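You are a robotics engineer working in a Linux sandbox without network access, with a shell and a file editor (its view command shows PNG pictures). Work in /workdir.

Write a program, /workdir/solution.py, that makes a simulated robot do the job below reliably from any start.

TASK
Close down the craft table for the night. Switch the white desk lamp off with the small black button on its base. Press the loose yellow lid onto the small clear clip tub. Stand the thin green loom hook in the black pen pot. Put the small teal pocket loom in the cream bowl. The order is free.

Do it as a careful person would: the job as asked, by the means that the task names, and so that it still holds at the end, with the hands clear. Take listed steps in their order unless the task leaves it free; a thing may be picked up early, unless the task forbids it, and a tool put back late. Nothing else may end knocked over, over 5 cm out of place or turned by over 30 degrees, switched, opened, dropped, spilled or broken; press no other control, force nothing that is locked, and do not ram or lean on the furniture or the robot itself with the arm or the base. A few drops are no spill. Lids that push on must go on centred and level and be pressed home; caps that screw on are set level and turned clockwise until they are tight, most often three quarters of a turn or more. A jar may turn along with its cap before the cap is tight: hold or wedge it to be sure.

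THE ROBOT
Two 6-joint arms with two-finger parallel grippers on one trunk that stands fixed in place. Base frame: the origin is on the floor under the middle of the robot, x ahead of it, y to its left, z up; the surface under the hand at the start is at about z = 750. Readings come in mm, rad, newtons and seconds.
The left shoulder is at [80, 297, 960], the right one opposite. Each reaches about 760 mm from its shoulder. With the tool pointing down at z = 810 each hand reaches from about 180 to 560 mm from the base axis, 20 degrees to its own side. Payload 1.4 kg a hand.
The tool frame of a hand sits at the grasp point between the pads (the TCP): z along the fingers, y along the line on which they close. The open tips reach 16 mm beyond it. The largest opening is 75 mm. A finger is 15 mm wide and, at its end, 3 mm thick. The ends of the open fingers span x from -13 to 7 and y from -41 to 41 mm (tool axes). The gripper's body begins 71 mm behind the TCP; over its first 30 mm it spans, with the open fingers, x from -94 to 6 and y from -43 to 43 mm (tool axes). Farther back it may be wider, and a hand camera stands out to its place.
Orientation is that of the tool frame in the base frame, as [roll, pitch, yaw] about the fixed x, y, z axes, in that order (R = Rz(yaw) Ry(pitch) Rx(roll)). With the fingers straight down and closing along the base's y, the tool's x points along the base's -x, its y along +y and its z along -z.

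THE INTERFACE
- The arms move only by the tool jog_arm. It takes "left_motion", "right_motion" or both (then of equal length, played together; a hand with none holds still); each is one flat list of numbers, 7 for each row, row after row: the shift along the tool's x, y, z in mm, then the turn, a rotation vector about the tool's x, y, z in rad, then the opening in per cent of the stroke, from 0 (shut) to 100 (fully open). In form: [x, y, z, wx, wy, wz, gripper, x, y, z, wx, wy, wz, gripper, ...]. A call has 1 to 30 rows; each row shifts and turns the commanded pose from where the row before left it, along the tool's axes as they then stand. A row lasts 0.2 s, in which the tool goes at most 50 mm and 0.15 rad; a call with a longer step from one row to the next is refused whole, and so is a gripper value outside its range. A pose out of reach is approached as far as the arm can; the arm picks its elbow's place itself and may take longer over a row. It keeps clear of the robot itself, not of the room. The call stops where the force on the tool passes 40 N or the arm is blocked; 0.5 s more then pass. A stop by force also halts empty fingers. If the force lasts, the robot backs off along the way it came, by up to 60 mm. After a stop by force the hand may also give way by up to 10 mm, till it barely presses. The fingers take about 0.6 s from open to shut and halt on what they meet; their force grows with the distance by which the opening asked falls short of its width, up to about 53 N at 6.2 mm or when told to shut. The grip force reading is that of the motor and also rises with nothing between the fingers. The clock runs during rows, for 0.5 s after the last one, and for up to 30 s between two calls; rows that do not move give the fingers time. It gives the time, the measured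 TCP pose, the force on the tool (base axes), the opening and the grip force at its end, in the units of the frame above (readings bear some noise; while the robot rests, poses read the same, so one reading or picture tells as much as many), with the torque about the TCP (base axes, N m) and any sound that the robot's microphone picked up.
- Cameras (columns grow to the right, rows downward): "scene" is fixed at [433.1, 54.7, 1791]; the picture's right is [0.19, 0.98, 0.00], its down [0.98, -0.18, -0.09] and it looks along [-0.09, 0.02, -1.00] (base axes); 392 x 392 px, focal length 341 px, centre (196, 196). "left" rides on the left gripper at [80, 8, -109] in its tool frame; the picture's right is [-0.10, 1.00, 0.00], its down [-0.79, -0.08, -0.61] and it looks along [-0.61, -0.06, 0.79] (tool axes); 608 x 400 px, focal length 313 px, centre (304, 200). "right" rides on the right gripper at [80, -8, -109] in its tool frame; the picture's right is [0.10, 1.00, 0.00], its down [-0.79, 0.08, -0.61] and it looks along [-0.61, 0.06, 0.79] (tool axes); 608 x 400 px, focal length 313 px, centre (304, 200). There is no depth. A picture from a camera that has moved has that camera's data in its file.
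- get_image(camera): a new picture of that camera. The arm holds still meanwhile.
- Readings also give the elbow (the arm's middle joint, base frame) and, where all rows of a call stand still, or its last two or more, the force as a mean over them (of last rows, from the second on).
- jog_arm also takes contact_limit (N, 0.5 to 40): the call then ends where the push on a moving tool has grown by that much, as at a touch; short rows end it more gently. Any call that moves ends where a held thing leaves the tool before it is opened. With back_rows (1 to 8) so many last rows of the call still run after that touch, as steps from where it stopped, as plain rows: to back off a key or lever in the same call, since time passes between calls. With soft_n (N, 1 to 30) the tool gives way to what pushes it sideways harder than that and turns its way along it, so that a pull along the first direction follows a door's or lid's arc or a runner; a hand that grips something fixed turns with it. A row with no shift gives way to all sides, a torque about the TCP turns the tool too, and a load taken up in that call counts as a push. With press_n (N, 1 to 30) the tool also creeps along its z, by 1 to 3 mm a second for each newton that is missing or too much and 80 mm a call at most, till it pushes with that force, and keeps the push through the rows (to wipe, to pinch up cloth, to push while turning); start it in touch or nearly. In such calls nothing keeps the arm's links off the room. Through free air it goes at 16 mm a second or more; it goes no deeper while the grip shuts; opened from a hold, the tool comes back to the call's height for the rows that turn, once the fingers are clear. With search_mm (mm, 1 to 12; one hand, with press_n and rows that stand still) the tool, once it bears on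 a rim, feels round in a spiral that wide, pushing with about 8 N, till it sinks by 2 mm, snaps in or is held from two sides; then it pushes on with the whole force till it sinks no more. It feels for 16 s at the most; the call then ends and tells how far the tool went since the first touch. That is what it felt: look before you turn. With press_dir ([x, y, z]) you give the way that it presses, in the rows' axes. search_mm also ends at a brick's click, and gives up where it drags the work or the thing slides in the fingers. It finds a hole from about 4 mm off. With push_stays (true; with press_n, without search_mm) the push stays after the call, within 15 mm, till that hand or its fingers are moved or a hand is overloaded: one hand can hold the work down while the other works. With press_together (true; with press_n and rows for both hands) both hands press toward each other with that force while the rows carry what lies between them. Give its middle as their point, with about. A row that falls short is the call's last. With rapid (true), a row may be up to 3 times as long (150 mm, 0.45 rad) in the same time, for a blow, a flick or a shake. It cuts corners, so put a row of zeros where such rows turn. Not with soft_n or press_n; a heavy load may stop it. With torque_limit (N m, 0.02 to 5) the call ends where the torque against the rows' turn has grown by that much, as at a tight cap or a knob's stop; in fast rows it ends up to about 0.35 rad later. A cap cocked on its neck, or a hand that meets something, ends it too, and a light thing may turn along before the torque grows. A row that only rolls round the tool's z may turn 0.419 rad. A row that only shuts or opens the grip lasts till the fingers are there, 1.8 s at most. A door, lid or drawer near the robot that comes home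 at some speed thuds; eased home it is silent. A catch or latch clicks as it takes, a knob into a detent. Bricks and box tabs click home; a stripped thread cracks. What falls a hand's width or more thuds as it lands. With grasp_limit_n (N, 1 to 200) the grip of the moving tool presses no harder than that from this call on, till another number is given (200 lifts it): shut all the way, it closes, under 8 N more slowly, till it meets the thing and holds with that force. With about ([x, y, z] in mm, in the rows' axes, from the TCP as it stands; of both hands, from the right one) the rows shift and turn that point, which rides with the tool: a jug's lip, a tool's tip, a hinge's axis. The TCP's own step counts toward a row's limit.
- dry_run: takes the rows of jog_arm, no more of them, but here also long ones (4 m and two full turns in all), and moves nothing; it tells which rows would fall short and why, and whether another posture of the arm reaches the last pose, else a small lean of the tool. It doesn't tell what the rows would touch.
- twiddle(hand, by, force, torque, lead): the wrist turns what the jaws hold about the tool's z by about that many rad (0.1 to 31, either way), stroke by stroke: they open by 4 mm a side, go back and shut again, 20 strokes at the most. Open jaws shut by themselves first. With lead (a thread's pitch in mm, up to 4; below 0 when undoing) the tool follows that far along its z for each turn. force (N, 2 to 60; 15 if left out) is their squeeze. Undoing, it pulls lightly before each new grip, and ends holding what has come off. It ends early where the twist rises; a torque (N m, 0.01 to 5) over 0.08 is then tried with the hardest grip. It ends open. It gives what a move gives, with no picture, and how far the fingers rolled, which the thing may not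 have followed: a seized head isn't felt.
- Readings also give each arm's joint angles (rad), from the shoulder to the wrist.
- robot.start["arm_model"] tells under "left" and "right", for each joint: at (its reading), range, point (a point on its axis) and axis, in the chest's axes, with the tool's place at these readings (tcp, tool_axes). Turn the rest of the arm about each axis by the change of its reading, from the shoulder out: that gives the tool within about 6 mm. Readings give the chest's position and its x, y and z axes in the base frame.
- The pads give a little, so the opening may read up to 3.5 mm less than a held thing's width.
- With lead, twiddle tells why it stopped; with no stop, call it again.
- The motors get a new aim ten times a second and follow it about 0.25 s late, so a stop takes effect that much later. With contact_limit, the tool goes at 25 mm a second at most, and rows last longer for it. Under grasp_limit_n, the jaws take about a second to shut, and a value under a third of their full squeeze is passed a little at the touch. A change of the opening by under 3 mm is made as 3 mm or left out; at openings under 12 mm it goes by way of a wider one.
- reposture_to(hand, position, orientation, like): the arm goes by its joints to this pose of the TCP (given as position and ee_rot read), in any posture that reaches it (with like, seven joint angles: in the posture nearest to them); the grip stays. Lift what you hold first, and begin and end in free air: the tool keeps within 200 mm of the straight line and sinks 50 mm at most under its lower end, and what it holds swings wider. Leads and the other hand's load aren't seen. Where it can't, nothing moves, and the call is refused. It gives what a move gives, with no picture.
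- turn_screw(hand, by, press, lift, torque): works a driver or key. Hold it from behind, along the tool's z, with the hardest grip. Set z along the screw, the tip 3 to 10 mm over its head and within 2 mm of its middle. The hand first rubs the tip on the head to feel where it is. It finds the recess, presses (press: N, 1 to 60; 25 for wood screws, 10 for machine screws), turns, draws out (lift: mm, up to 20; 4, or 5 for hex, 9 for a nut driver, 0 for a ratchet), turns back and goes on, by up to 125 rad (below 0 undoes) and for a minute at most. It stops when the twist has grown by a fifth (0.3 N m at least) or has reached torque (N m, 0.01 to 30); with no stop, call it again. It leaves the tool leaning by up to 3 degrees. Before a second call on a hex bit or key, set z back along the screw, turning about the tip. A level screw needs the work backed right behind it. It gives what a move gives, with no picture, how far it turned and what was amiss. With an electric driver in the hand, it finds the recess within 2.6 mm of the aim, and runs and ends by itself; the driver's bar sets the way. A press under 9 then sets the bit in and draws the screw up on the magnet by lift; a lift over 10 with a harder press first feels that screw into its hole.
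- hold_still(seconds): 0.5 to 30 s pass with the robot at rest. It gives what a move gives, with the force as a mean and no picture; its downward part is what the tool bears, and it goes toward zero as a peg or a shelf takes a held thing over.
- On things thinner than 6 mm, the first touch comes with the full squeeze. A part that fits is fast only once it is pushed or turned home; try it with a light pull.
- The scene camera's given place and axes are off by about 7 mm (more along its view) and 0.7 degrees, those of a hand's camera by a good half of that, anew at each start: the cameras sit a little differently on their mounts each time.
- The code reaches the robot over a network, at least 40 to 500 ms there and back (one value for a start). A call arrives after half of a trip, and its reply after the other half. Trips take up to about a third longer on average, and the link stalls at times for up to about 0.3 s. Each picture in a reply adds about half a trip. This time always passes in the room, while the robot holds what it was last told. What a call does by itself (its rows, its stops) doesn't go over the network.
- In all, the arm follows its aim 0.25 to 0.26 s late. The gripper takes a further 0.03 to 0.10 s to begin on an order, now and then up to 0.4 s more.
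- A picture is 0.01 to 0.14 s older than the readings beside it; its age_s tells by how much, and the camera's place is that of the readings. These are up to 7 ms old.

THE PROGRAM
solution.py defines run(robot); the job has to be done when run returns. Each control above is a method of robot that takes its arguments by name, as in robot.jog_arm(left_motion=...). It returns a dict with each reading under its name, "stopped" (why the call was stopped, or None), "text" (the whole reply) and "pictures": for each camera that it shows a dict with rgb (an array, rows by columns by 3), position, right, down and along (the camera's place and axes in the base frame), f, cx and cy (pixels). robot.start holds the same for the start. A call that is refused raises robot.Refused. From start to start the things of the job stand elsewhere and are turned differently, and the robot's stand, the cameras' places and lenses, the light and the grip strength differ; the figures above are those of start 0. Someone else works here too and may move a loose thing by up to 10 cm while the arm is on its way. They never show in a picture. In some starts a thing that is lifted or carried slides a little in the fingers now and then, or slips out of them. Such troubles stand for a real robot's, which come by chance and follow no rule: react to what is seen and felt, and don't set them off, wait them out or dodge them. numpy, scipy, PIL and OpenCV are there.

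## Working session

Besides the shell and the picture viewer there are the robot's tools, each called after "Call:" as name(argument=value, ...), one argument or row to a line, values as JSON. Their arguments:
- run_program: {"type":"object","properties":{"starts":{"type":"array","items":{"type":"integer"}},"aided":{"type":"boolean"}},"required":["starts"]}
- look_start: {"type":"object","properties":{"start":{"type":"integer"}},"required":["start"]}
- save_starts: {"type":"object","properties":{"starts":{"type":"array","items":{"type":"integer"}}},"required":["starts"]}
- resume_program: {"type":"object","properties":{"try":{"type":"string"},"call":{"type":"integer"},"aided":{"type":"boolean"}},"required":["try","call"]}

Start 0 reads:
time_s: 0.0
left_position: [302.7, 253.5, 978.7]
left_ee_rot: [-3.138, 0.004, 3.14]
left_force: [-0.4, 0.4, 0.8]
left_ft_torque: [0.01, -0.02, 0.0]
left_opening: 75.0
left_grip_force: 0.0
left_joint angles: [0.161, 0.066, 0.0, 1.761, 1.311, 1.569, 0.159]
left_elbow: [97.1, 293.8, 1223.0]
right_position: [270.7, -36.6, 978.1]
right_ee_rot: [-3.135, 0.004, -3.14]
right_force: [-0.5, 0.7, -0.1]
right_ft_torque: [0.02, -0.01, 0.01]
right_opening: 75.0
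right_grip_force: 0.1
right_joint angles: [0.806, 0.368, 0.0, 1.393, 1.382, 1.578, 0.803]
right_elbow: [139.9, -217.0, 1206.1]
chest position: [0.0, -0.1, 959.8]
chest axes: [[1.0, -0.0002, 0.0], [0.0002, 1.0, 0.0], [0.0, 0.0, 1.0]]
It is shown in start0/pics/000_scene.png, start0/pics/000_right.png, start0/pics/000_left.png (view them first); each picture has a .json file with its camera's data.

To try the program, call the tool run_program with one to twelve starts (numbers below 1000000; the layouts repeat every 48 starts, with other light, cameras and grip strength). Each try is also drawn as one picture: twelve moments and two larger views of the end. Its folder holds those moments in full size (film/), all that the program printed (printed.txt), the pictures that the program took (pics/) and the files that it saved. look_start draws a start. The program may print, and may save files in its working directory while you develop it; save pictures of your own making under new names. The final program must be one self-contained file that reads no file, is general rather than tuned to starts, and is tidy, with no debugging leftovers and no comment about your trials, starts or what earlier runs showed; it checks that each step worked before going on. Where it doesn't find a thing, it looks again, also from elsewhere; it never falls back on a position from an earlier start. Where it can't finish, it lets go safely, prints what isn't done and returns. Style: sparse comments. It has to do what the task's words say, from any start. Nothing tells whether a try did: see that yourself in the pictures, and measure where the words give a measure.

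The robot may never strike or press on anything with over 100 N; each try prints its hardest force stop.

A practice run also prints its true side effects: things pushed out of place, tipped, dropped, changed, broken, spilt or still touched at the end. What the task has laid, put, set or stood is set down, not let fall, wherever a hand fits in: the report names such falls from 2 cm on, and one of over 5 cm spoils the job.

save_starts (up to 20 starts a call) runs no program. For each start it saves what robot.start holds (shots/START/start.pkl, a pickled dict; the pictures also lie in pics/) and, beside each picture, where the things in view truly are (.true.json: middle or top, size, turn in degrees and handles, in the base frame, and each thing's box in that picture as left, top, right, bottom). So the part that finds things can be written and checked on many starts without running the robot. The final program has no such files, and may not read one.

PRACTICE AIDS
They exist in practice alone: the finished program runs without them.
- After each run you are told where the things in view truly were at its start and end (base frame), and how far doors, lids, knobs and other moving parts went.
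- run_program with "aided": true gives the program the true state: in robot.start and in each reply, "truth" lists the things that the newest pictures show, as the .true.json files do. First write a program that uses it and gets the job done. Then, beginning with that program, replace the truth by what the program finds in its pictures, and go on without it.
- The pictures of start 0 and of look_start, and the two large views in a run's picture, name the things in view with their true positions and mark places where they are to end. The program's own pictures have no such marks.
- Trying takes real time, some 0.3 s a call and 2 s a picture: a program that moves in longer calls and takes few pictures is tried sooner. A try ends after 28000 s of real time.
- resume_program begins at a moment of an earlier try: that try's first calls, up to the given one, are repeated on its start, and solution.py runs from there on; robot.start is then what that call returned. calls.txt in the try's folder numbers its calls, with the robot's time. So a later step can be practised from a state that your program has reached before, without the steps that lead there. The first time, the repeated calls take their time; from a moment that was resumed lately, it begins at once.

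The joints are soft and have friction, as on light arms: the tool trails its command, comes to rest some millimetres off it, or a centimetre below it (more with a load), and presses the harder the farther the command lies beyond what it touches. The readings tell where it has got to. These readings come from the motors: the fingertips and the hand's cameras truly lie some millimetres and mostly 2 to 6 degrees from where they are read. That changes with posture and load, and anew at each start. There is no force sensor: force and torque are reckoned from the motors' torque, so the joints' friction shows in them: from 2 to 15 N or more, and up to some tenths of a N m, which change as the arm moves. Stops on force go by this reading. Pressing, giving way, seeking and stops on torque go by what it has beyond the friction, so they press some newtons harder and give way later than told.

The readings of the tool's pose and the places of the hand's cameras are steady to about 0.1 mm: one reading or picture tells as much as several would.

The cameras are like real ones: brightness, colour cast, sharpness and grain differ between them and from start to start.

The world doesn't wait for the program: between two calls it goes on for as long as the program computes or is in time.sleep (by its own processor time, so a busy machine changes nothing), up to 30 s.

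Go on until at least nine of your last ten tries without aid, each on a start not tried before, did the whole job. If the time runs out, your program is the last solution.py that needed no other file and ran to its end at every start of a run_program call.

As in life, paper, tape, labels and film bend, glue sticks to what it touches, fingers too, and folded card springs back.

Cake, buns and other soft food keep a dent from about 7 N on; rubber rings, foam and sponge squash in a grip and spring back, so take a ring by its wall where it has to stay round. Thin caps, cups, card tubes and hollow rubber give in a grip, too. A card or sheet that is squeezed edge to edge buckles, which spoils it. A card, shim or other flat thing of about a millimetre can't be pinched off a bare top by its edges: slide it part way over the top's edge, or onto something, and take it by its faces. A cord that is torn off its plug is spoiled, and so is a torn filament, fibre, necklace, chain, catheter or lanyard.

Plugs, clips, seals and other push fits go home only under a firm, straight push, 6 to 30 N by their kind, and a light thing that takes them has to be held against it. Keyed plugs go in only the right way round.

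```bash
cd /workdir; ls -laR . | head -50; cat start0/pics/*.json; nproc; free -g; python3 -c "import cv2, scipy, numpy; print(cv2.__version__, scipy.__version__, numpy.__version__)"; pip list 2>/dev/null
```

```text
.:
total 16
drwxr-xr-x  4 agent agent 4096 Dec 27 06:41 .
drwxr-xr-x 22 root  root  4096 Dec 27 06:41 ..
drwxr-xr-x  2 agent agent 4096 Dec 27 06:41 pics
drwxr-xr-x  3 agent agent 4096 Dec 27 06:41 start0

./pics:
total 8
drwxr-xr-x 2 agent agent 4096 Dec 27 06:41 .
drwxr-xr-x 4 agent agent 4096 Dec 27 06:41 ..

./start0:
total 12
drwxr-xr-x 3 agent agent 4096 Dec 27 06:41 .
drwxr-xr-x 4 agent agent 4096 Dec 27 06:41 ..
drwxr-xr-x 2 agent agent 4096 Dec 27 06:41 pics

./start0/pics:
total 948
drwxr-xr-x 2 agent agent   4096 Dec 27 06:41 .
drwxr-xr-x 3 agent agent   4096 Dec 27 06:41 ..
-rw-r--r-- 1 agent agent    196 Jan  1  1970 000_left.json
-rw-r--r-- 1 agent agent 356771 Jan  1  1970 000_left.png
-rw-r--r-- 1 agent agent    197 Jan  1  1970 000_right.json
-rw-r--r-- 1 agent agent 293409 Jan  1  1970 000_right.png
-rw-r--r-- 1 agent agent    194 Jan  1  1970 000_scene.json
-rw-r--r-- 1 agent agent 291084 Jan  1  1970 000_scene.png
{"position": [221.6, 262.2, 1088.8], "right": [0.0978, 0.9952, -0.0026], "down": [0.7857, -0.0756, 0.614], "along": [0.6108, -0.0622, -0.7894], "f": 312.6, "cx": 304.0, "cy": 200.0, "age_s": 0.04}{"position": [189.6, -45.1, 1087.5], "right": [-0.1005, 0.9949, -0.0067], "down": [0.7848, 0.0835, 0.6142], "along": [0.6116, 0.0565, -0.7892], "f": 312.6, "cx": 304.0, "cy": 200.0, "age_s": 0.048}{"position": [433.1, 54.7, 1791.0], "right": [0.1855, 0.9826, 0.0], "down": [0.9785, -0.1847, -0.0912], "along": [-0.0896, 0.0169, -0.9958], "f": 340.9, "cx": 196.0, "cy": 196.0, "age_s": 0.086}2
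               total        used        free      shared  buff/cache   available
Mem:               3           0           3           0           0           3
Swap:              0           0           0
4.12.0 1.16.1 2.3.5
```

View /workdir/start0/pics/000_scene.png

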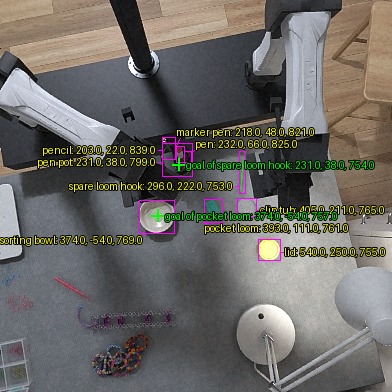

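View /workdir/start0/pics/000_right.png

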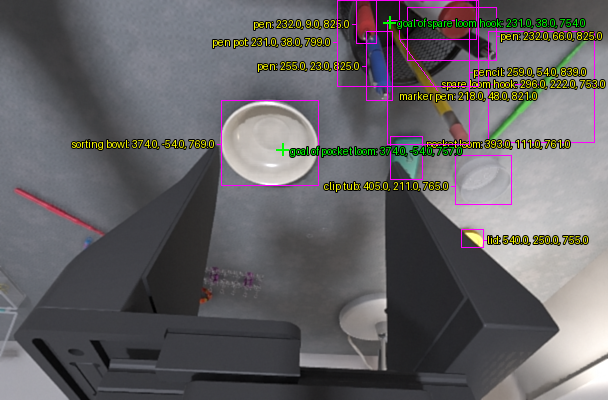

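View /workdir/start0/pics/000_left.png

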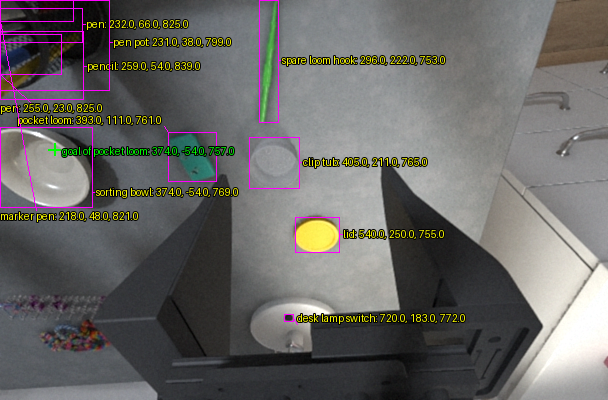

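Call:
save_starts(
  starts=[0,1,2,3,4,5,6,7,8,9,10,11,12,13,14,15,16,17,18,19],
)

```text
shots/0: start.pkl, pics/000_scene.true.json, pics/000_right.true.json, pics/000_left.true.json
shots/1: start.pkl, pics/000_scene.true.json, pics/000_right.true.json, pics/000_left.true.json
shots/2: start.pkl, pics/000_scene.true.json, pics/000_right.true.json, pics/000_left.true.json
shots/3: start.pkl, pics/000_scene.true.json, pics/000_right.true.json, pics/000_left.true.json
shots/4: start.pkl, pics/000_scene.true.json, pics/000_right.true.json, pics/000_left.true.json
shots/5: start.pkl, pics/000_scene.true.json, pics/000_right.true.json, pics/000_left.true.json
shots/6: start.pkl, pics/000_scene.true.json, pics/000_right.true.json, pics/000_left.true.json
shots/7: start.pkl, pics/000_scene.true.json, pics/000_right.true.json, pics/000_left.true.json
shots/8: start.pkl, pics/000_scene.true.json, pics/000_right.true.json, pics/000_left.true.json
shots/9: start.pkl, pics/000_scene.true.json, pics/000_right.true.json, pics/000_left.true.json
shots/10: start.pkl, pics/000_scene.true.json, pics/000_right.true.json, pics/000_left.true.json
shots/11: start.pkl, pics/000_scene.true.json, pics/000_right.true.json, pics/000_left.true.json
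shots/12: start.pkl, pics/000_scene.true.json, pics/000_right.true.json, pics/000_left.true.json
shots/13: start.pkl, pics/000_scene.true.json, pics/000_right.true.json, pics/000_left.true.json
shots/14: start.pkl, pics/000_scene.true.json, pics/000_right.true.json, pics/000_left.true.json
shots/15: start.pkl, pics/000_scene.true.json, pics/000_right.true.json, pics/000_left.true.json
shots/16: start.pkl, pics/000_scene.true.json, pics/000_right.true.json, pics/000_left.true.json
shots/17: start.pkl, pics/000_scene.true.json, pics/000_right.true.json, pics/000_left.true.json
shots/18: start.pkl, pics/000_scene.true.json, pics/000_right.true.json, pics/000_left.true.json
shots/19: start.pkl, pics/000_scene.true.json, pics/000_right.true.json, pics/000_left.true.json
```

```bash
cd /workdir; ls -R shots/0; cat shots/0/pics/000_scene.true.json; echo; cat shots/0/pics/000_left.true.json; echo; python3 -c "
import pickle
d=pickle.load(open('shots/0/start.pkl','rb'))
for k,v in d.items():
    if k=='pictures':
        for c,p in v.items(): print(c,{a:(b.shape if hasattr(b,'shape') and b.size>10 else b) for a,b in p.items()})
    else: print(k,':',v)
"
```

```text
shots/0:
pics
start.pkl

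shots/0/pics:
000_left.json
000_left.png
000_left.true.json
000_right.json
000_right.png
000_right.true.json
000_scene.json
000_scene.png
000_scene.true.json
{"time_s": 0.0, "things": [{"name": "desk lamp switch", "centre": [720.0, 183.0, 772.0], "handles": [[720.0, 183.0, 775.0]], "moves": "slides", "axis": [0.0, 0.0, -1.0], "now": -0.0, "shut_open": [0.0, 2.0]}, {"name": "clip tub", "centre": [405.0, 211.0, 765.0], "size": [58.0, 58.0, 29.0], "yaw": 87.0, "tilt": 0, "foot_top_z": [750.0, 779.0], "box": [237, 198, 256, 217]}, {"name": "spare loom hook", "centre": [296.0, 222.0, 753.0], "size": [128.0, 8.0, 7.0], "yaw": 163.0, "tilt": 0, "foot_top_z": [750.0, 757.0], "box": [239, 151, 245, 193]}, {"name": "pen pot", "top": [231.0, 38.0, 754.0], "size": [55.0, 55.0], "yaw": -31.0}, {"name": "pocket loom", "centre": [393.0, 111.0, 761.0], "size": [62.0, 34.0, 23.0], "yaw": -169.0, "tilt": 0, "foot_top_z": [750.0, 773.0], "box": [204, 199, 222, 222]}, {"name": "sorting bowl", "top": [374.0, -54.0, 757.0], "size": [49.0, 49.0], "yaw": 108.0}, {"name": "pencil", "centre": [203.0, 22.0, 839.0], "size": [172.0, 8.0, 8.0], "yaw": 31.0, "tilt": 83, "foot_top_z": [753.0, 925.0], "box": [162, 137, 175, 159]}, {"name": "pencil", "centre": [259.0, 54.0, 839.0], "size": [172.0, 8.0, 8.0], "yaw": -150.0, "tilt": 96, "foot_top_z": [753.0, 925.0]}, {"name": "pen", "centre": [232.0, 9.0, 825.0], "size": [142.0, 12.0, 10.0], "yaw": 89.0, "tilt": 83, "foot_top_z": [753.0, 896.0]}, {"name": "pen", "centre": [255.0, 23.0, 825.0], "size": [142.0, 12.0, 10.0], "yaw": 151.0, "tilt": 97, "foot_top_z": [753.0, 896.0]}, {"name": "pen", "centre": [232.0, 66.0, 825.0], "size": [142.0, 12.0, 10.0], "yaw": -95.0, "tilt": 91, "foot_top_z": [753.0, 896.0], "box": [184, 151, 191, 162]}, {"name": "marker pen",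 "centre": [218.0, 48.0, 821.0], "size": [135.0, 20.0, 18.0], "yaw": 75.0, "tilt": 90, "foot_top_z": [754.0, 889.0], "box": [176, 146, 184, 162]}, {"name": "pen pot", "centre": [231.0, 38.0, 799.0], "size": [80.0, 80.0, 98.0], "yaw": -31.0, "tilt": 0, "foot_top_z": [750.0, 848.0], "box": [162, 143, 192, 176]}, {"name": "sorting bowl", "centre": [374.0, -54.0, 769.0], "size": [104.0, 101.0, 37.0], "yaw": 108.0, "tilt": 0, "foot_top_z": [750.0, 787.0], "box": [139, 200, 174, 233]}, {"name": "lid", "centre": [540.0, 250.0, 755.0], "size": [66.0, 66.0, 10.0], "yaw": -90.0, "tilt": 0, "foot_top_z": [750.0, 759.0], "box": [258, 239, 280, 260]}]}
{"time_s": 0.0, "things": [{"name": "desk lamp switch", "centre": [720.0, 183.0, 772.0], "handles": [[720.0, 183.0, 775.0]], "moves": "slides", "axis": [0.0, 0.0, -1.0], "now": -0.0, "shut_open": [0.0, 2.0], "box": [284, 314, 293, 321]}, {"name": "clip tub", "centre": [405.0, 211.0, 765.0], "size": [58.0, 58.0, 29.0], "yaw": 87.0, "tilt": 0, "foot_top_z": [750.0, 779.0], "box": [249, 137, 299, 188]}, {"name": "spare loom hook", "centre": [296.0, 222.0, 753.0], "size": [128.0, 8.0, 7.0], "yaw": 163.0, "tilt": 0, "foot_top_z": [750.0, 757.0], "box": [259, 0, 278, 122]}, {"name": "pen pot", "top": [231.0, 38.0, 754.0], "size": [55.0, 55.0], "yaw": -31.0}, {"name": "pocket loom", "centre": [393.0, 111.0, 761.0], "size": [62.0, 34.0, 23.0], "yaw": -169.0, "tilt": 0, "foot_top_z": [750.0, 773.0], "box": [168, 132, 216, 181]}, {"name": "sorting bowl", "top": [374.0, -54.0, 757.0], "size": [49.0, 49.0], "yaw": 108.0}, {"name": "pencil", "centre": [203.0, 22.0, 839.0], "size": [172.0, 8.0, 8.0], "yaw": 31.0, "tilt": 83, "foot_top_z": [753.0, 925.0]}, {"name": "pencil", "centre": [259.0, 54.0, 839.0], "size": [172.0, 8.0, 8.0], "yaw": -150.0, "tilt":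 96, "foot_top_z": [753.0, 925.0], "box": [0, 31, 83, 99]}, {"name": "pen", "centre": [232.0, 9.0, 825.0], "size": [142.0, 12.0, 10.0], "yaw": 89.0, "tilt": 83, "foot_top_z": [753.0, 896.0]}, {"name": "pen", "centre": [255.0, 23.0, 825.0], "size": [142.0, 12.0, 10.0], "yaw": 151.0, "tilt": 97, "foot_top_z": [753.0, 896.0], "box": [0, 34, 61, 74]}, {"name": "pen", "centre": [232.0, 66.0, 825.0], "size": [142.0, 12.0, 10.0], "yaw": -95.0, "tilt": 91, "foot_top_z": [753.0, 896.0], "box": [0, 8, 82, 42]}, {"name": "marker pen", "centre": [218.0, 48.0, 821.0], "size": [135.0, 20.0, 18.0], "yaw": 75.0, "tilt": 90, "foot_top_z": [754.0, 889.0], "box": [0, 0, 73, 21]}, {"name": "pen pot", "centre": [231.0, 38.0, 799.0], "size": [80.0, 80.0, 98.0], "yaw": -31.0, "tilt": 0, "foot_top_z": [750.0, 848.0], "box": [0, 0, 109, 90]}, {"name": "sorting bowl", "centre": [374.0, -54.0, 769.0], "size": [104.0, 101.0, 37.0], "yaw": 108.0, "tilt": 0, "foot_top_z": [750.0, 787.0], "box": [0, 127, 92, 207]}, {"name": "lid", "centre": [540.0, 250.0, 755.0], "size": [66.0, 66.0, 10.0], "yaw": -90.0, "tilt": 0, "foot_top_z": [750.0, 759.0], "box": [295, 217, 339, 252]}]}
stopped : None
text : time_s: 0.0
left_position: [302.7, 253.5, 978.7]
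left_ee_rot: [-3.138, 0.004, 3.14]
left_force: [-0.4, 0.4, 0.8]
left_ft_torque: [0.01, -0.02, 0.0]
left_opening: 75.0
left_grip_force: 0.0
left_joint angles: [0.161, 0.066, 0.0, 1.761, 1.311, 1.569, 0.159]
left_elbow: [97.1, 293.8, 1223.0]
right_position: [270.7, -36.6, 978.1]
right_ee_rot: [-3.135, 0.004, -3.14]
right_force: [-0.5, 0.7, -0.1]
right_ft_torque: [0.02, -0.01, 0.01]
right_opening: 75.0
right_grip_force: 0.1
right_joint angles: [0.806, 0.368, 0.0, 1.393, 1.382, 1.578, 0.803]
right_elbow: [139.9, -217.0, 1206.1]
chest position: [0.0, -0.1, 959.8]
chest axes: [[1.0, -0.0002, 0.0], [0.0002, 1.0, 0.0], [0.0, 0.0, 1.0]]
time_s : 0.0
left_position : [302.7, 253.5, 978.7]
left_ee_rot : [-3.138, 0.004, 3.14]
left_force : [-0.4, 0.4, 0.8]
left_ft_torque : [0.01, -0.02, 0.0]
left_opening : 75.0
left_grip_force : 0.0
left_joint angles : [0.161, 0.066, 0.0, 1.761, 1.311, 1.569, 0.159]
left_elbow : [97.1, 293.8, 1223.0]
right_position : [270.7, -36.6, 978.1]
right_ee_rot : [-3.135, 0.004, -3.14]
right_force : [-0.5, 0.7, -0.1]
right_ft_torque : [0.02, -0.01, 0.01]
right_opening : 75.0
right_grip_force : 0.1
right_joint angles : [0.806, 0.368, 0.0, 1.393, 1.382, 1.578, 0.803]
right_elbow : [139.9, -217.0, 1206.1]
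chest position : [0.0, -0.1, 959.8]
chest axes : [[1.0, -0.0002, 0.0], [0.0002, 1.0, 0.0], [0.0, 0.0, 1.0]]
scene {'position': array([ 433.1,   54.7, 1791. ]), 'right': array([0.1855, 0.9826, 0.    ]), 'down': array([ 0.9785, -0.1847, -0.0912]), 'along': array([-0.0896,  0.0169, -0.9958]), 'f': 340.9, 'cx': 196.0, 'cy': 196.0, 'age_s': 0.086, 'rgb': (392, 392, 3)}
right {'position': array([ 189.6,  -45.1, 1087.5]), 'right': array([-0.1005,  0.9949, -0.0067]), 'down': array([0.7848, 0.0835, 0.6142]), 'along': array([ 0.6116,  0.0565, -0.7892]), 'f': 312.6, 'cx': 304.0, 'cy': 200.0, 'age_s': 0.048, 'rgb': (400, 608, 3)}
left {'position': array([ 221.6,  262.2, 1088.8]), 'right': array([ 0.0978,  0.9952, -0.0026]), 'down': array([ 0.7857, -0.0756,  0.614 ]), 'along': array([ 0.6108, -0.0622, -0.7894]), 'f': 312.6, 'cx': 304.0, 'cy': 200.0, 'age_s': 0.04, 'rgb': (400, 608, 3)}
arm_model : {'left': {'at': [0.16005, 0.06667, 0.0, 1.76156, 1.31004, 1.56835, 0.15882], 'range': [[-2.58309, 3.01942], [-1.53589, 2.05949], [0.0, 0.0], [0.03491, 3.05433], [-1.53589, 1.53589], [0.03491, 3.10669], [-2.05949, 2.05949]], 'point': [[60.0, 300.0, -40.9], [79.7, 296.8, 0.0], [79.7, 296.8, 0.0], [97.1, 294.0, 263.4], [346.1, 253.8, 259.1], [385.3, 247.5, 185.2], [346.4, 253.7, 149.8]], 'axis': [[0.0, 0.0, -1.0], [0.1594, 0.9872, 0.0], [0.0, 0.0, 0.0], [0.1594, 0.9872, 0.0], [0.1594, 0.9872, 0.0], [0.9872, -0.1593, 0.0033], [-0.0028, 0.003, 1.0]], 'slides': [False, False, False, False, False, False, False], 'tcp': [302.8, 253.3, 18.6], 'tool_axes': [[-1.0, 0.0011, -0.0028], [0.0011, 1.0, -0.003], [0.0028, -0.003, -1.0]]}, 'right': {'at': [0.80547, 0.36844, 0.0, 1.39277, 1.3823, 1.57813, 0.80355], 'range': [[-2.58309, 3.01942], [-1.53589, 2.05949], [0.0, 0.0], [0.03491, 3.05433], [-1.53589, 1.53589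], [0.03491, 3.10669], [-2.05949, 2.05949]], 'point': [[60.0, -300.0, -40.9], [73.8, -285.6, 0.0], [73.8, -285.6, 0.0], [139.7, -217.0, 246.3], [314.2, -35.3, 258.8], [341.5, -6.9, 184.7], [314.3, -35.6, 149.5]], 'axis': [[0.0, 0.0, 1.0], [-0.7212, 0.6927, 0.0], [0.0, 0.0, 0.0], [-0.7212, 0.6927, 0.0], [-0.7212, 0.6927, 0.0], [-0.6927, -0.7212, 0.002], [0.0039, -0.0066, -1.0]], 'slides': [False, False, False, False, False, False, False], 'tcp': [270.8, -36.6, 18.3], 'tool_axes': [[-1.0, -0.0021, -0.0039], [-0.0021, 1.0, -0.0066], [0.0039, -0.0066, -1.0]]}}
```

Call:
save_starts(
  starts=[20,21,22,23,24,25,26,27,28,29,30,31,32,33,34,35],
)

```text
shots/20: start.pkl, pics/000_scene.true.json, pics/000_right.true.json, pics/000_left.true.json
shots/21: start.pkl, pics/000_scene.true.json, pics/000_right.true.json, pics/000_left.true.json
shots/22: start.pkl, pics/000_scene.true.json, pics/000_right.true.json, pics/000_left.true.json
shots/23: start.pkl, pics/000_scene.true.json, pics/000_right.true.json, pics/000_left.true.json
shots/24: start.pkl, pics/000_scene.true.json, pics/000_right.true.json, pics/000_left.true.json
shots/25: start.pkl, pics/000_scene.true.json, pics/000_right.true.json, pics/000_left.true.json
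shots/26: start.pkl, pics/000_scene.true.json, pics/000_right.true.json, pics/000_left.true.json
shots/27: start.pkl, pics/000_scene.true.json, pics/000_right.true.json, pics/000_left.true.json
shots/28: start.pkl, pics/000_scene.true.json, pics/000_right.true.json, pics/000_left.true.json
shots/29: start.pkl, pics/000_scene.true.json, pics/000_right.true.json, pics/000_left.true.json
shots/30: start.pkl, pics/000_scene.true.json, pics/000_right.true.json, pics/000_left.true.json
shots/31: start.pkl, pics/000_scene.true.json, pics/000_right.true.json, pics/000_left.true.json
shots/32: start.pkl, pics/000_scene.true.json, pics/000_right.true.json, pics/000_left.true.json
shots/33: start.pkl, pics/000_scene.true.json, pics/000_right.true.json, pics/000_left.true.json
shots/34: start.pkl, pics/000_scene.true.json, pics/000_right.true.json, pics/000_left.true.json
shots/35: start.pkl, pics/000_scene.true.json, pics/000_right.true.json, pics/000_left.true.json
```

```bash
cd /workdir; mkdir -p dev; cat > dev/mont.py <<'E'
import pickle,sys,numpy as np,cv2
def mont(ims,cols):
    while len(ims)%cols: ims.append(np.zeros_like(ims[0]))
    return np.vstack([np.hstack(ims[i:i+cols]) for i in range(0,len(ims),cols)])
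if __name__=='__main__':
    cam=sys.argv[1]; a,b=int(sys.argv[2]),int(sys.argv[3]); sc=float(sys.argv[4]); cols=int(sys.argv[5])
    ims=[]
    for s in range(a,b):
        d=pickle.load(open(f'shots/{s}/start.pkl','rb'))
        im=cv2.resize(d['pictures'][cam]['rgb'][:,:,::-1].copy(),None,fx=sc,fy=sc,interpolation=cv2.INTER_CUBIC)
        cv2.putText(im,str(s),(5,20),0,0.7,(0,0,255),2)
        ims.append(im)
    cv2.imwrite('dev/m.png',mont(ims,cols))
E
python3 dev/mont.py scene 0 12 1.2 4
```

```text
(no output)
```

View /workdir/dev/m.png

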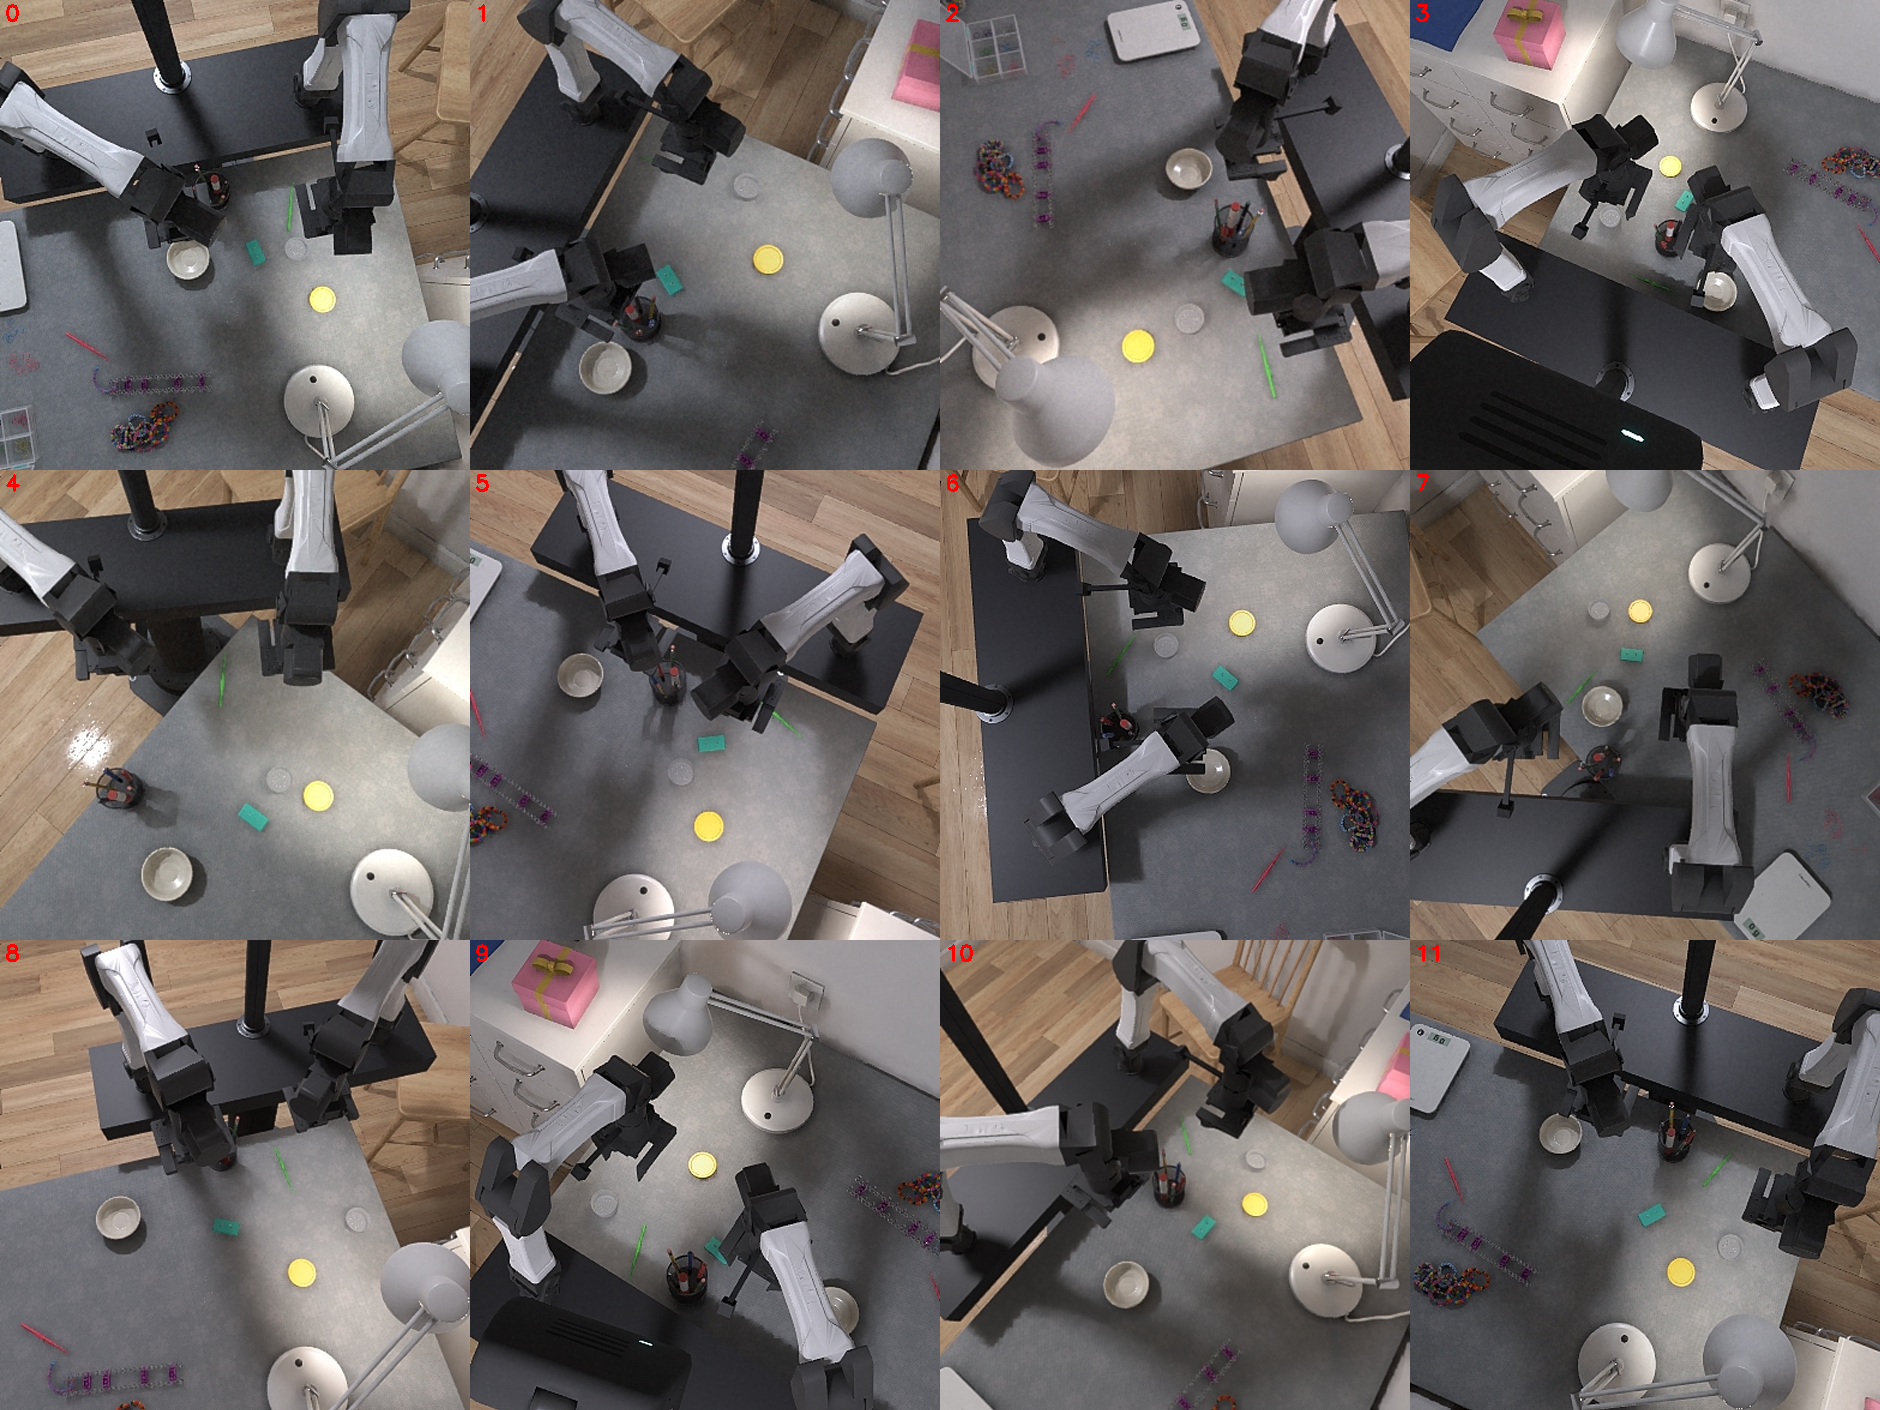

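```bash
cd /workdir; cat > dev/tab.py <<'E'
import json,pickle,numpy as np
def truth(s):
    T={}
    pens=[]
    for c in ['scene','left','right']:
        for t in json.load(open(f'shots/{s}/pics/000_{c}.true.json'))['things']:
            if 'centre' not in t: continue
            if t['name'] in('pen','pencil','marker pen'):
                if t['centre'] not in [p['centre'] for p in pens]: pens.append(t)
            else: T.setdefault(t['name'],t)
    T['pens']=pens
    return T
if __name__=='__main__':
  for s in range(36):
    T=truth(s); d=pickle.load(open(f'shots/{s}/start.pkl','rb'))
    o=f'{s:2d} '
    for n in ['desk lamp switch','clip tub','lid','spare loom hook','pen pot','pocket loom','sorting bowl']:
        t=T.get(n)
        if t is None: o+=' '*14+'-|'; continue
        o+='%4d %4d %3d'%tuple(t['centre'])+(' %4d'%t['yaw'] if n in('spare loom hook','pocket loom') else '')+'|'
    o+=' '.join(k for k in T if k not in ['desk lamp switch','clip tub','lid','spare loom hook','pen pot','pocket loom','sorting bowl','pens'])
    print(o,len(T['pens']))
  for s in range(36):
    T=truth(s); d=pickle.load(open(f'shots/{s}/start.pkl','rb'))
    p=d['pictures']
    print(s,d['left_position'],d['right_position'],p['scene']['position'],p['scene']['f'],p['scene']['rgb'].shape,p['left']['f'],p['left']['rgb'].shape,d['chest position'],[T[n]['size'] for n in ['clip tub','lid','spare loom hook','pen pot','pocket loom','sorting bowl'] if n in T] if s%6==0 else '')
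E
python3 dev/tab.py; python3 dev/mont.py scene 12 24 1.2 4; cp dev/m.png dev/m1.png;  python3 dev/mont.py scene 24 36 1.2 4
```

```text
 0  720  183 772| 405  211 765| 540  250 755| 296  222 753  163| 231   38 799| 393  111 761 -169| 374  -54 769| 6
 1  720  133 772| 432  327 765| 540  200 755| 244  306 753 -166| 358  -38 799| 369   69 761  -33| 336 -151 769| 6
 2  770  133 772| 477  178 765| 590  200 755| 355  303 753  -95| 341   30 799| 358  128 761  -53| 382 -152 769|band drawer 6
 3  720   34 772| 330  194 765|              -| 206   19 753   91| 326   14 799| 458   22 761   -9| 249 -147 769|C-clip 6
 4  768  392 772| 551  231 765| 594  311 755| 308  131 753  169| 537 -105 799| 623  165 761 -132|              -| 6
 5  720  134 772| 461   95 765| 540  200 755| 251  245 753   74| 297  -16 799| 371  126 761  -58| 363 -209 769| 6
 6  720   83 772| 350  110 765|              -| 240  103 753   51| 226  -80 799| 485   19 761  -46|              -|C-clip 5
 7  745 -344 772| 658  -60 765|              -| 450  -30 753  -36| 255 -108 799| 542 -155 761   88| 396  -91 769|band drawer peg loom 6
 8  770 -117 772| 505  114 765| 590  -50 755| 329  -16 753    4| 256 -162 799| 441 -195 761 -116| 364 -438 769|band drawer 6
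 9  670  134 772| 294  331 765|              -| 242  212 753 -162|              -| 339   63 761   82|              -|C-clip 6
10  720  134 772| 477  306 765| 540  200 755| 272  263 753  139| 344   92 799| 468   72 761   87| 404 -154 769|desk lamp 6
11  720  133 772| 447  286 765| 540  200 755| 269  200 753  161| 262   77 799| 441   89 761  141| 340 -189 769|desk lamp 6
12  720   83 772| 417  111 765| 540  150 755| 369  189 753  179| 291   60 799| 384   34 761  177| 413 -107 769| 6
13  720   83 772| 435  146 765| 540  150 755| 234  129 753 -118| 245 -121 799| 374   31 761  173| 465 -170 769| 6
14  720   83 772| 384  131 765| 540  150 755| 236  131 753 -120| 214 -101 799| 457   51 761 -177| 351 -212 769|C-clip 5
15  670   83 772| 376  134 765|              -| 227  279 753  -11| 256  -20 799| 394   38 761 -143|              -|C-clip 6
16  670  133 772| 400  348 765|              -| 284  254 753 -157| 250   71 799| 351   64 761 -128|              -|loom hook loose blue loom band 6
17  768  391 772| 402  273 765|              -| 401  149 753  -30|              -| 713   67 761  160|              -|C-clip 5
18  639 -450 772| 407 -233 765|              -| 479  -21 753   91| 322 -164 799| 381 -347 761 -141| 206 -470 769|C-clip peg loom 6
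19  770  -17 772| 471   21 765| 590   50 755| 315  170 753   -1| 240  -72 799| 375 -166 761   83| 362 -341 769| 6
20  720  134 772| 353  263 765|              -| 238  254 753  141| 277    6 799| 409   35 761 -112|              -|C-clip 6
21  770  133 772| 467  204 765| 590  200 755| 395  311 753   40| 252   98 799| 527   54 761   96| 398 -140 769| 6
22  720  133 772| 358  313 765|              -| 313  196 753 -108| 221    2 799| 423  142 761  114| 464 -135 769|C-clip 5
23  720  133 772| 424  226 765| 540  200 755| 234  318 753   15| 276   93 799| 389  112 761  146| 350  -93 769| 6
24  720  183 772| 401  374 765|              -| 219  363 753  -18| 258  157 799| 430  186 761  -21|              -|kitchen scale loose blue loom band loom hook 6
25  770  134 772| 362  253 765|              -| 418   77 753  143| 254   -6 799| 508   83 761   99| 346 -171 769|C-clip 6
26  720  133 772| 372  270 765| 540  200 755| 325  154 753  117| 217   80 799| 444  132 761   67| 232  -95 769| 6
27  770  184 772| 488  369 765| 590  250 755| 286  207 753  -76| 276    3 799| 396   26 761  138| 377 -137 769| 6
28  720  133 772| 466  347 765| 540  200 755| 244  260 753   66| 219  -40 799| 384  106 761  -39| 411 -117 769|desk lamp 6
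29  770  133 772| 483  356 765| 590  200 755| 315  185 753  143| 279  -36 799| 431  129 761 -112| 390 -200 769| 6
30  720  134 772| 468  314 765| 540  200 755| 239  208 753 -148| 286   75 799| 340  -40 761   31|              -|kitchen scale loose blue loom band 6
31  768  392 772| 382  325 765|              -| 401   94 753   78| 479  -21 799| 623  155 761  101|              -|box lid gift box top right chest drawer 6
32  720  133 772| 406  270 765|              -| 328  185 753 -159| 229   57 799| 483  131 761    0|              -|kitchen scale loose blue loom band 6
33               -| 657   22 765|              -| 457  171 753  -99| 344   37 799| 575 -122 761 -141|              -|loom hook blue band on the pegs unfinished fishtail bracelet pink band woven into the fishtail 6
34  720  133 772| 444  248 765| 540  200 755| 334  274 753   98| 306  119 799| 429  -39 761  113| 306 -160 769| 6
35               -| 618  130 765|              -| 474  267 753 -125| 415   26 799| 532  -46 761  -97|              -|loom hook blue band on the pegs unfinished fishtail bracelet pink band woven into the fishtail 6
0 [302.7, 253.5, 978.7] [270.7, -36.6, 978.1] [ 433.1   54.7 1791. ] 340.9 (392, 392, 3) 312.6 (400, 608, 3) [0.0, -0.1, 959.8] [[58.0, 58.0, 29.0], [66.0, 66.0, 10.0], [128.0, 8.0, 7.0], [80.0, 80.0, 98.0], [62.0, 34.0, 23.0], [104.0, 101.0, 37.0]]
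1 [294.6, 258.9, 977.9] [268.3, -47.7, 978.9] [ 553.  -162.  2110.2] 538.5 (392, 392, 3) 312.6 (400, 608, 3) [-0.1, -0.0, 960.1] 
2 [290.8, 268.2, 978.6] [271.0, -19.7, 979.0] [ 560.3  395.6 1742. ] 406.5 (392, 392, 3) 312.6 (400, 608, 3) [-0.2, 0.1, 960.0] 
3 [293.6, 154.9, 978.2] [262.8, -73.9, 978.5] [  86.2  -27.6 1753.4] 311.4 (392, 392, 3) 312.6 (400, 608, 3) [-0.1, -0.1, 959.9] 
4 [296.8, 262.3, 978.9] [269.1, -50.9, 978.8] [ 632.8  125.4 1821.3] 401.2 (392, 392, 3) 312.6 (400, 608, 3) [-0.1, 0.0, 960.1] 
5 [288.6, 164.1, 1021.0] [264.6, -67.8, 978.7] [ 619.   218.2 2092.8] 501.5 (392, 392, 3) 312.6 (400, 608, 3) [-0.0, 0.1, 960.1] 
6 [294.8, 157.8, 978.8] [310.0, -122.8, 979.2] [ 337.  -150.4 2147. ] 480.4 (392, 392, 3) 312.6 (400, 608, 3) [0.2, 0.1, 960.0] [[58.0, 58.0, 29.0], [128.0, 8.0, 7.0], [80.0, 80.0, 98.0], [62.0, 34.0, 23.0]]
7 [273.0, 22.2, 1005.7] [319.1, -290.6, 978.6] [ 288.8 -194.2 1809.3] 330.7 (392, 392, 3) 312.6 (400, 608, 3) [0.1, 0.0, 959.9] 
8 [272.5, 26.5, 979.7] [318.5, -232.3, 1030.5] [ 694.9 -235.9 1725.7] 350.0 (392, 392, 3) 312.6 (400, 608, 3) [-0.1, 0.0, 960.0] 
9 [327.6, 274.5, 978.6] [270.2, -40.3, 1001.0] [ 1.2000e+00 -1.1190e+02  2.0822e+03] 538.5 (392, 392, 3) 312.6 (400, 608, 3) [0.2, 0.0, 960.2] 
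10 [355.7, 242.0, 978.4] [269.8, -46.8, 1004.9] [ 565.  -197.  1700.1] 316.5 (392, 392, 3) 312.6 (400, 608, 3) [0.1, -0.2, 960.1] 
11 [344.8, 308.8, 977.9] [266.7, -57.4, 979.6] [ 594.   134.2 1759.6] 353.8 (392, 392, 3) 312.6 (400, 608, 3) [0.0, -0.1, 959.9] 
12 [283.9, 174.8, 1021.2] [269.5, -49.0, 978.7] [ 476.    25.9 1752.7] 320.9 (392, 392, 3) 312.6 (400, 608, 3) [0.0, -0.0, 960.1] [[58.0, 58.0, 29.0], [66.0, 66.0, 10.0], [128.0, 8.0, 7.0], [80.0, 80.0, 98.0], [62.0, 34.0, 23.0], [104.0, 101.0, 37.0]]
13 [292.1, 158.5, 1031.0] [262.6, -76.9, 978.7] [ -72.6 -118.8 2053.2] 480.4 (392, 392, 3) 312.6 (400, 608, 3) [0.1, 0.1, 960.0] 
14 [307.5, 126.7, 979.7] [316.2, -108.1, 979.2] [ 179.1 -261.9 2120.3] 526.9 (392, 392, 3) 312.6 (400, 608, 3) [-0.1, -0.0, 960.0] 
15 [329.0, 218.1, 978.6] [261.3, -81.0, 1003.3] [ 213.4   77.2 1809.9] 295.2 (392, 392, 3) 312.6 (400, 608, 3) [-0.1, -0.3, 959.9] 
16 [265.1, 292.8, 977.8] [304.1, -381.5, 976.7] [ 385.6 -306.1 1731.6] 319.3 (392, 392, 3) 312.6 (400, 608, 3) [-0.2, -0.0, 959.9] 
17 [348.6, 319.0, 979.1] [270.5, -28.4, 979.0] [ 378.5  135.2 1767.5] 277.9 (392, 392, 3) 312.6 (400, 608, 3) [0.0, 0.3, 960.0] 
18 [273.0, -23.5, 981.1] [298.5, -440.4, 978.6] [ 218.7  -89.9 1735.7] 393.2 (392, 392, 3) 312.6 (400, 608, 3) [0.1, -0.1, 960.0] [[58.0, 58.0, 29.0], [128.0, 8.0, 7.0], [80.0, 80.0, 98.0], [62.0, 34.0, 23.0], [104.0, 101.0, 37.0]]
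19 [312.1, 123.8, 978.9] [321.6, -226.9, 978.7] [ 627.2  -42.5 2139.5] 462.5 (392, 392, 3) 312.6 (400, 608, 3) [-0.1, 0.0, 960.3] 
20 [333.2, 280.6, 978.5] [266.3, -60.3, 978.9] [ 633.  -136.7 1711.8] 362.0 (392, 392, 3) 312.6 (400, 608, 3) [0.0, 0.1, 960.0] 
21 [329.0, 220.5, 978.6] [271.0, -23.3, 979.4] [ 476.9  364.2 2108.1] 483.8 (392, 392, 3) 312.6 (400, 608, 3) [0.2, -0.0, 960.0] 
22 [285.0, 275.1, 978.5] [269.5, -36.5, 979.5] [ 807.7  197.4 2039.4] 482.4 (392, 392, 3) 312.6 (400, 608, 3) [-0.0, 0.1, 959.9] 
23 [293.4, 265.2, 979.5] [269.3, -39.5, 979.2] [ 459.9  -26.3 1768.7] 351.8 (392, 392, 3) 312.6 (400, 608, 3) [-0.1, 0.0, 959.9] 
24 [315.5, 360.0, 978.6] [311.8, -361.2, 975.4] [ 679.   -47.9 1759.5] 389.1 (392, 392, 3) 312.6 (400, 608, 3) [0.1, -0.1, 959.9] [[58.0, 58.0, 29.0], [128.0, 8.0, 7.0], [80.0, 80.0, 98.0], [62.0, 34.0, 23.0]]
25 [291.3, 161.4, 978.6] [265.6, -65.7, 978.8] [ 580.7  364.1 2093.4] 538.5 (392, 392, 3) 312.6 (400, 608, 3) [0.0, 0.1, 960.1] 
26 [294.2, 261.4, 1034.3] [269.5, -49.7, 979.0] [  72.9 -133.  1756.3] 328.2 (392, 392, 3) 312.6 (400, 608, 3) [-0.1, -0.2, 959.9] 
27 [314.5, 305.0, 977.8] [264.6, -63.6, 978.3] [ 393.7  313.3 1778.8] 318.2 (392, 392, 3) 312.6 (400, 608, 3) [0.0, 0.0, 959.9] 
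28 [317.5, 236.0, 978.8] [269.5, -41.5, 979.5] [ 474.1   73.9 2157.1] 503.1 (392, 392, 3) 312.6 (400, 608, 3) [0.0, 0.0, 959.9] 
29 [286.2, 170.5, 1022.5] [267.9, -63.8, 982.6] [ 599.2  220.3 2136. ] 488.7 (392, 392, 3) 312.6 (400, 608, 3) [0.0, 0.0, 959.8] 
30 [321.3, 223.9, 979.0] [292.9, -408.0, 996.1] [ 469.9 -103.3 1791.2] 357.6 (392, 392, 3) 312.6 (400, 608, 3) [-0.2, 0.1, 960.0] [[58.0, 58.0, 29.0], [66.0, 66.0, 10.0], [128.0, 8.0, 7.0], [80.0, 80.0, 98.0], [62.0, 34.0, 23.0]]
31 [210.4, 514.3, 976.8] [271.3, -22.0, 979.6] [ 345.3  323.  1805.2] 348.7 (392, 392, 3) 312.6 (400, 608, 3) [-0.0, 0.1, 960.1] 
32 [295.5, 296.9, 978.3] [298.7, -398.3, 977.4] [ 351.9 -354.3 1761.2] 330.4 (392, 392, 3) 312.6 (400, 608, 3) [0.1, -0.0, 959.9] 
33 [317.9, 107.4, 979.1] [246.7, -482.0, 976.4] [ 472.3  -54.9 1794.5] 326.1 (392, 392, 3) 312.6 (400, 608, 3) [-0.0, 0.1, 960.0] 
34 [298.8, 259.7, 978.4] [270.5, -26.0, 979.1] [ 521.2 -116.5 1800.8] 402.4 (392, 392, 3) 312.6 (400, 608, 3) [0.2, 0.1, 960.0] 
35 [295.4, 152.4, 977.7] [267.0, -459.5, 977.0] [ 392.2 -257.2 1801.7] 321.3 (392, 392, 3) 312.6 (400, 608, 3) [0.0, -0.1, 959.9] 
```

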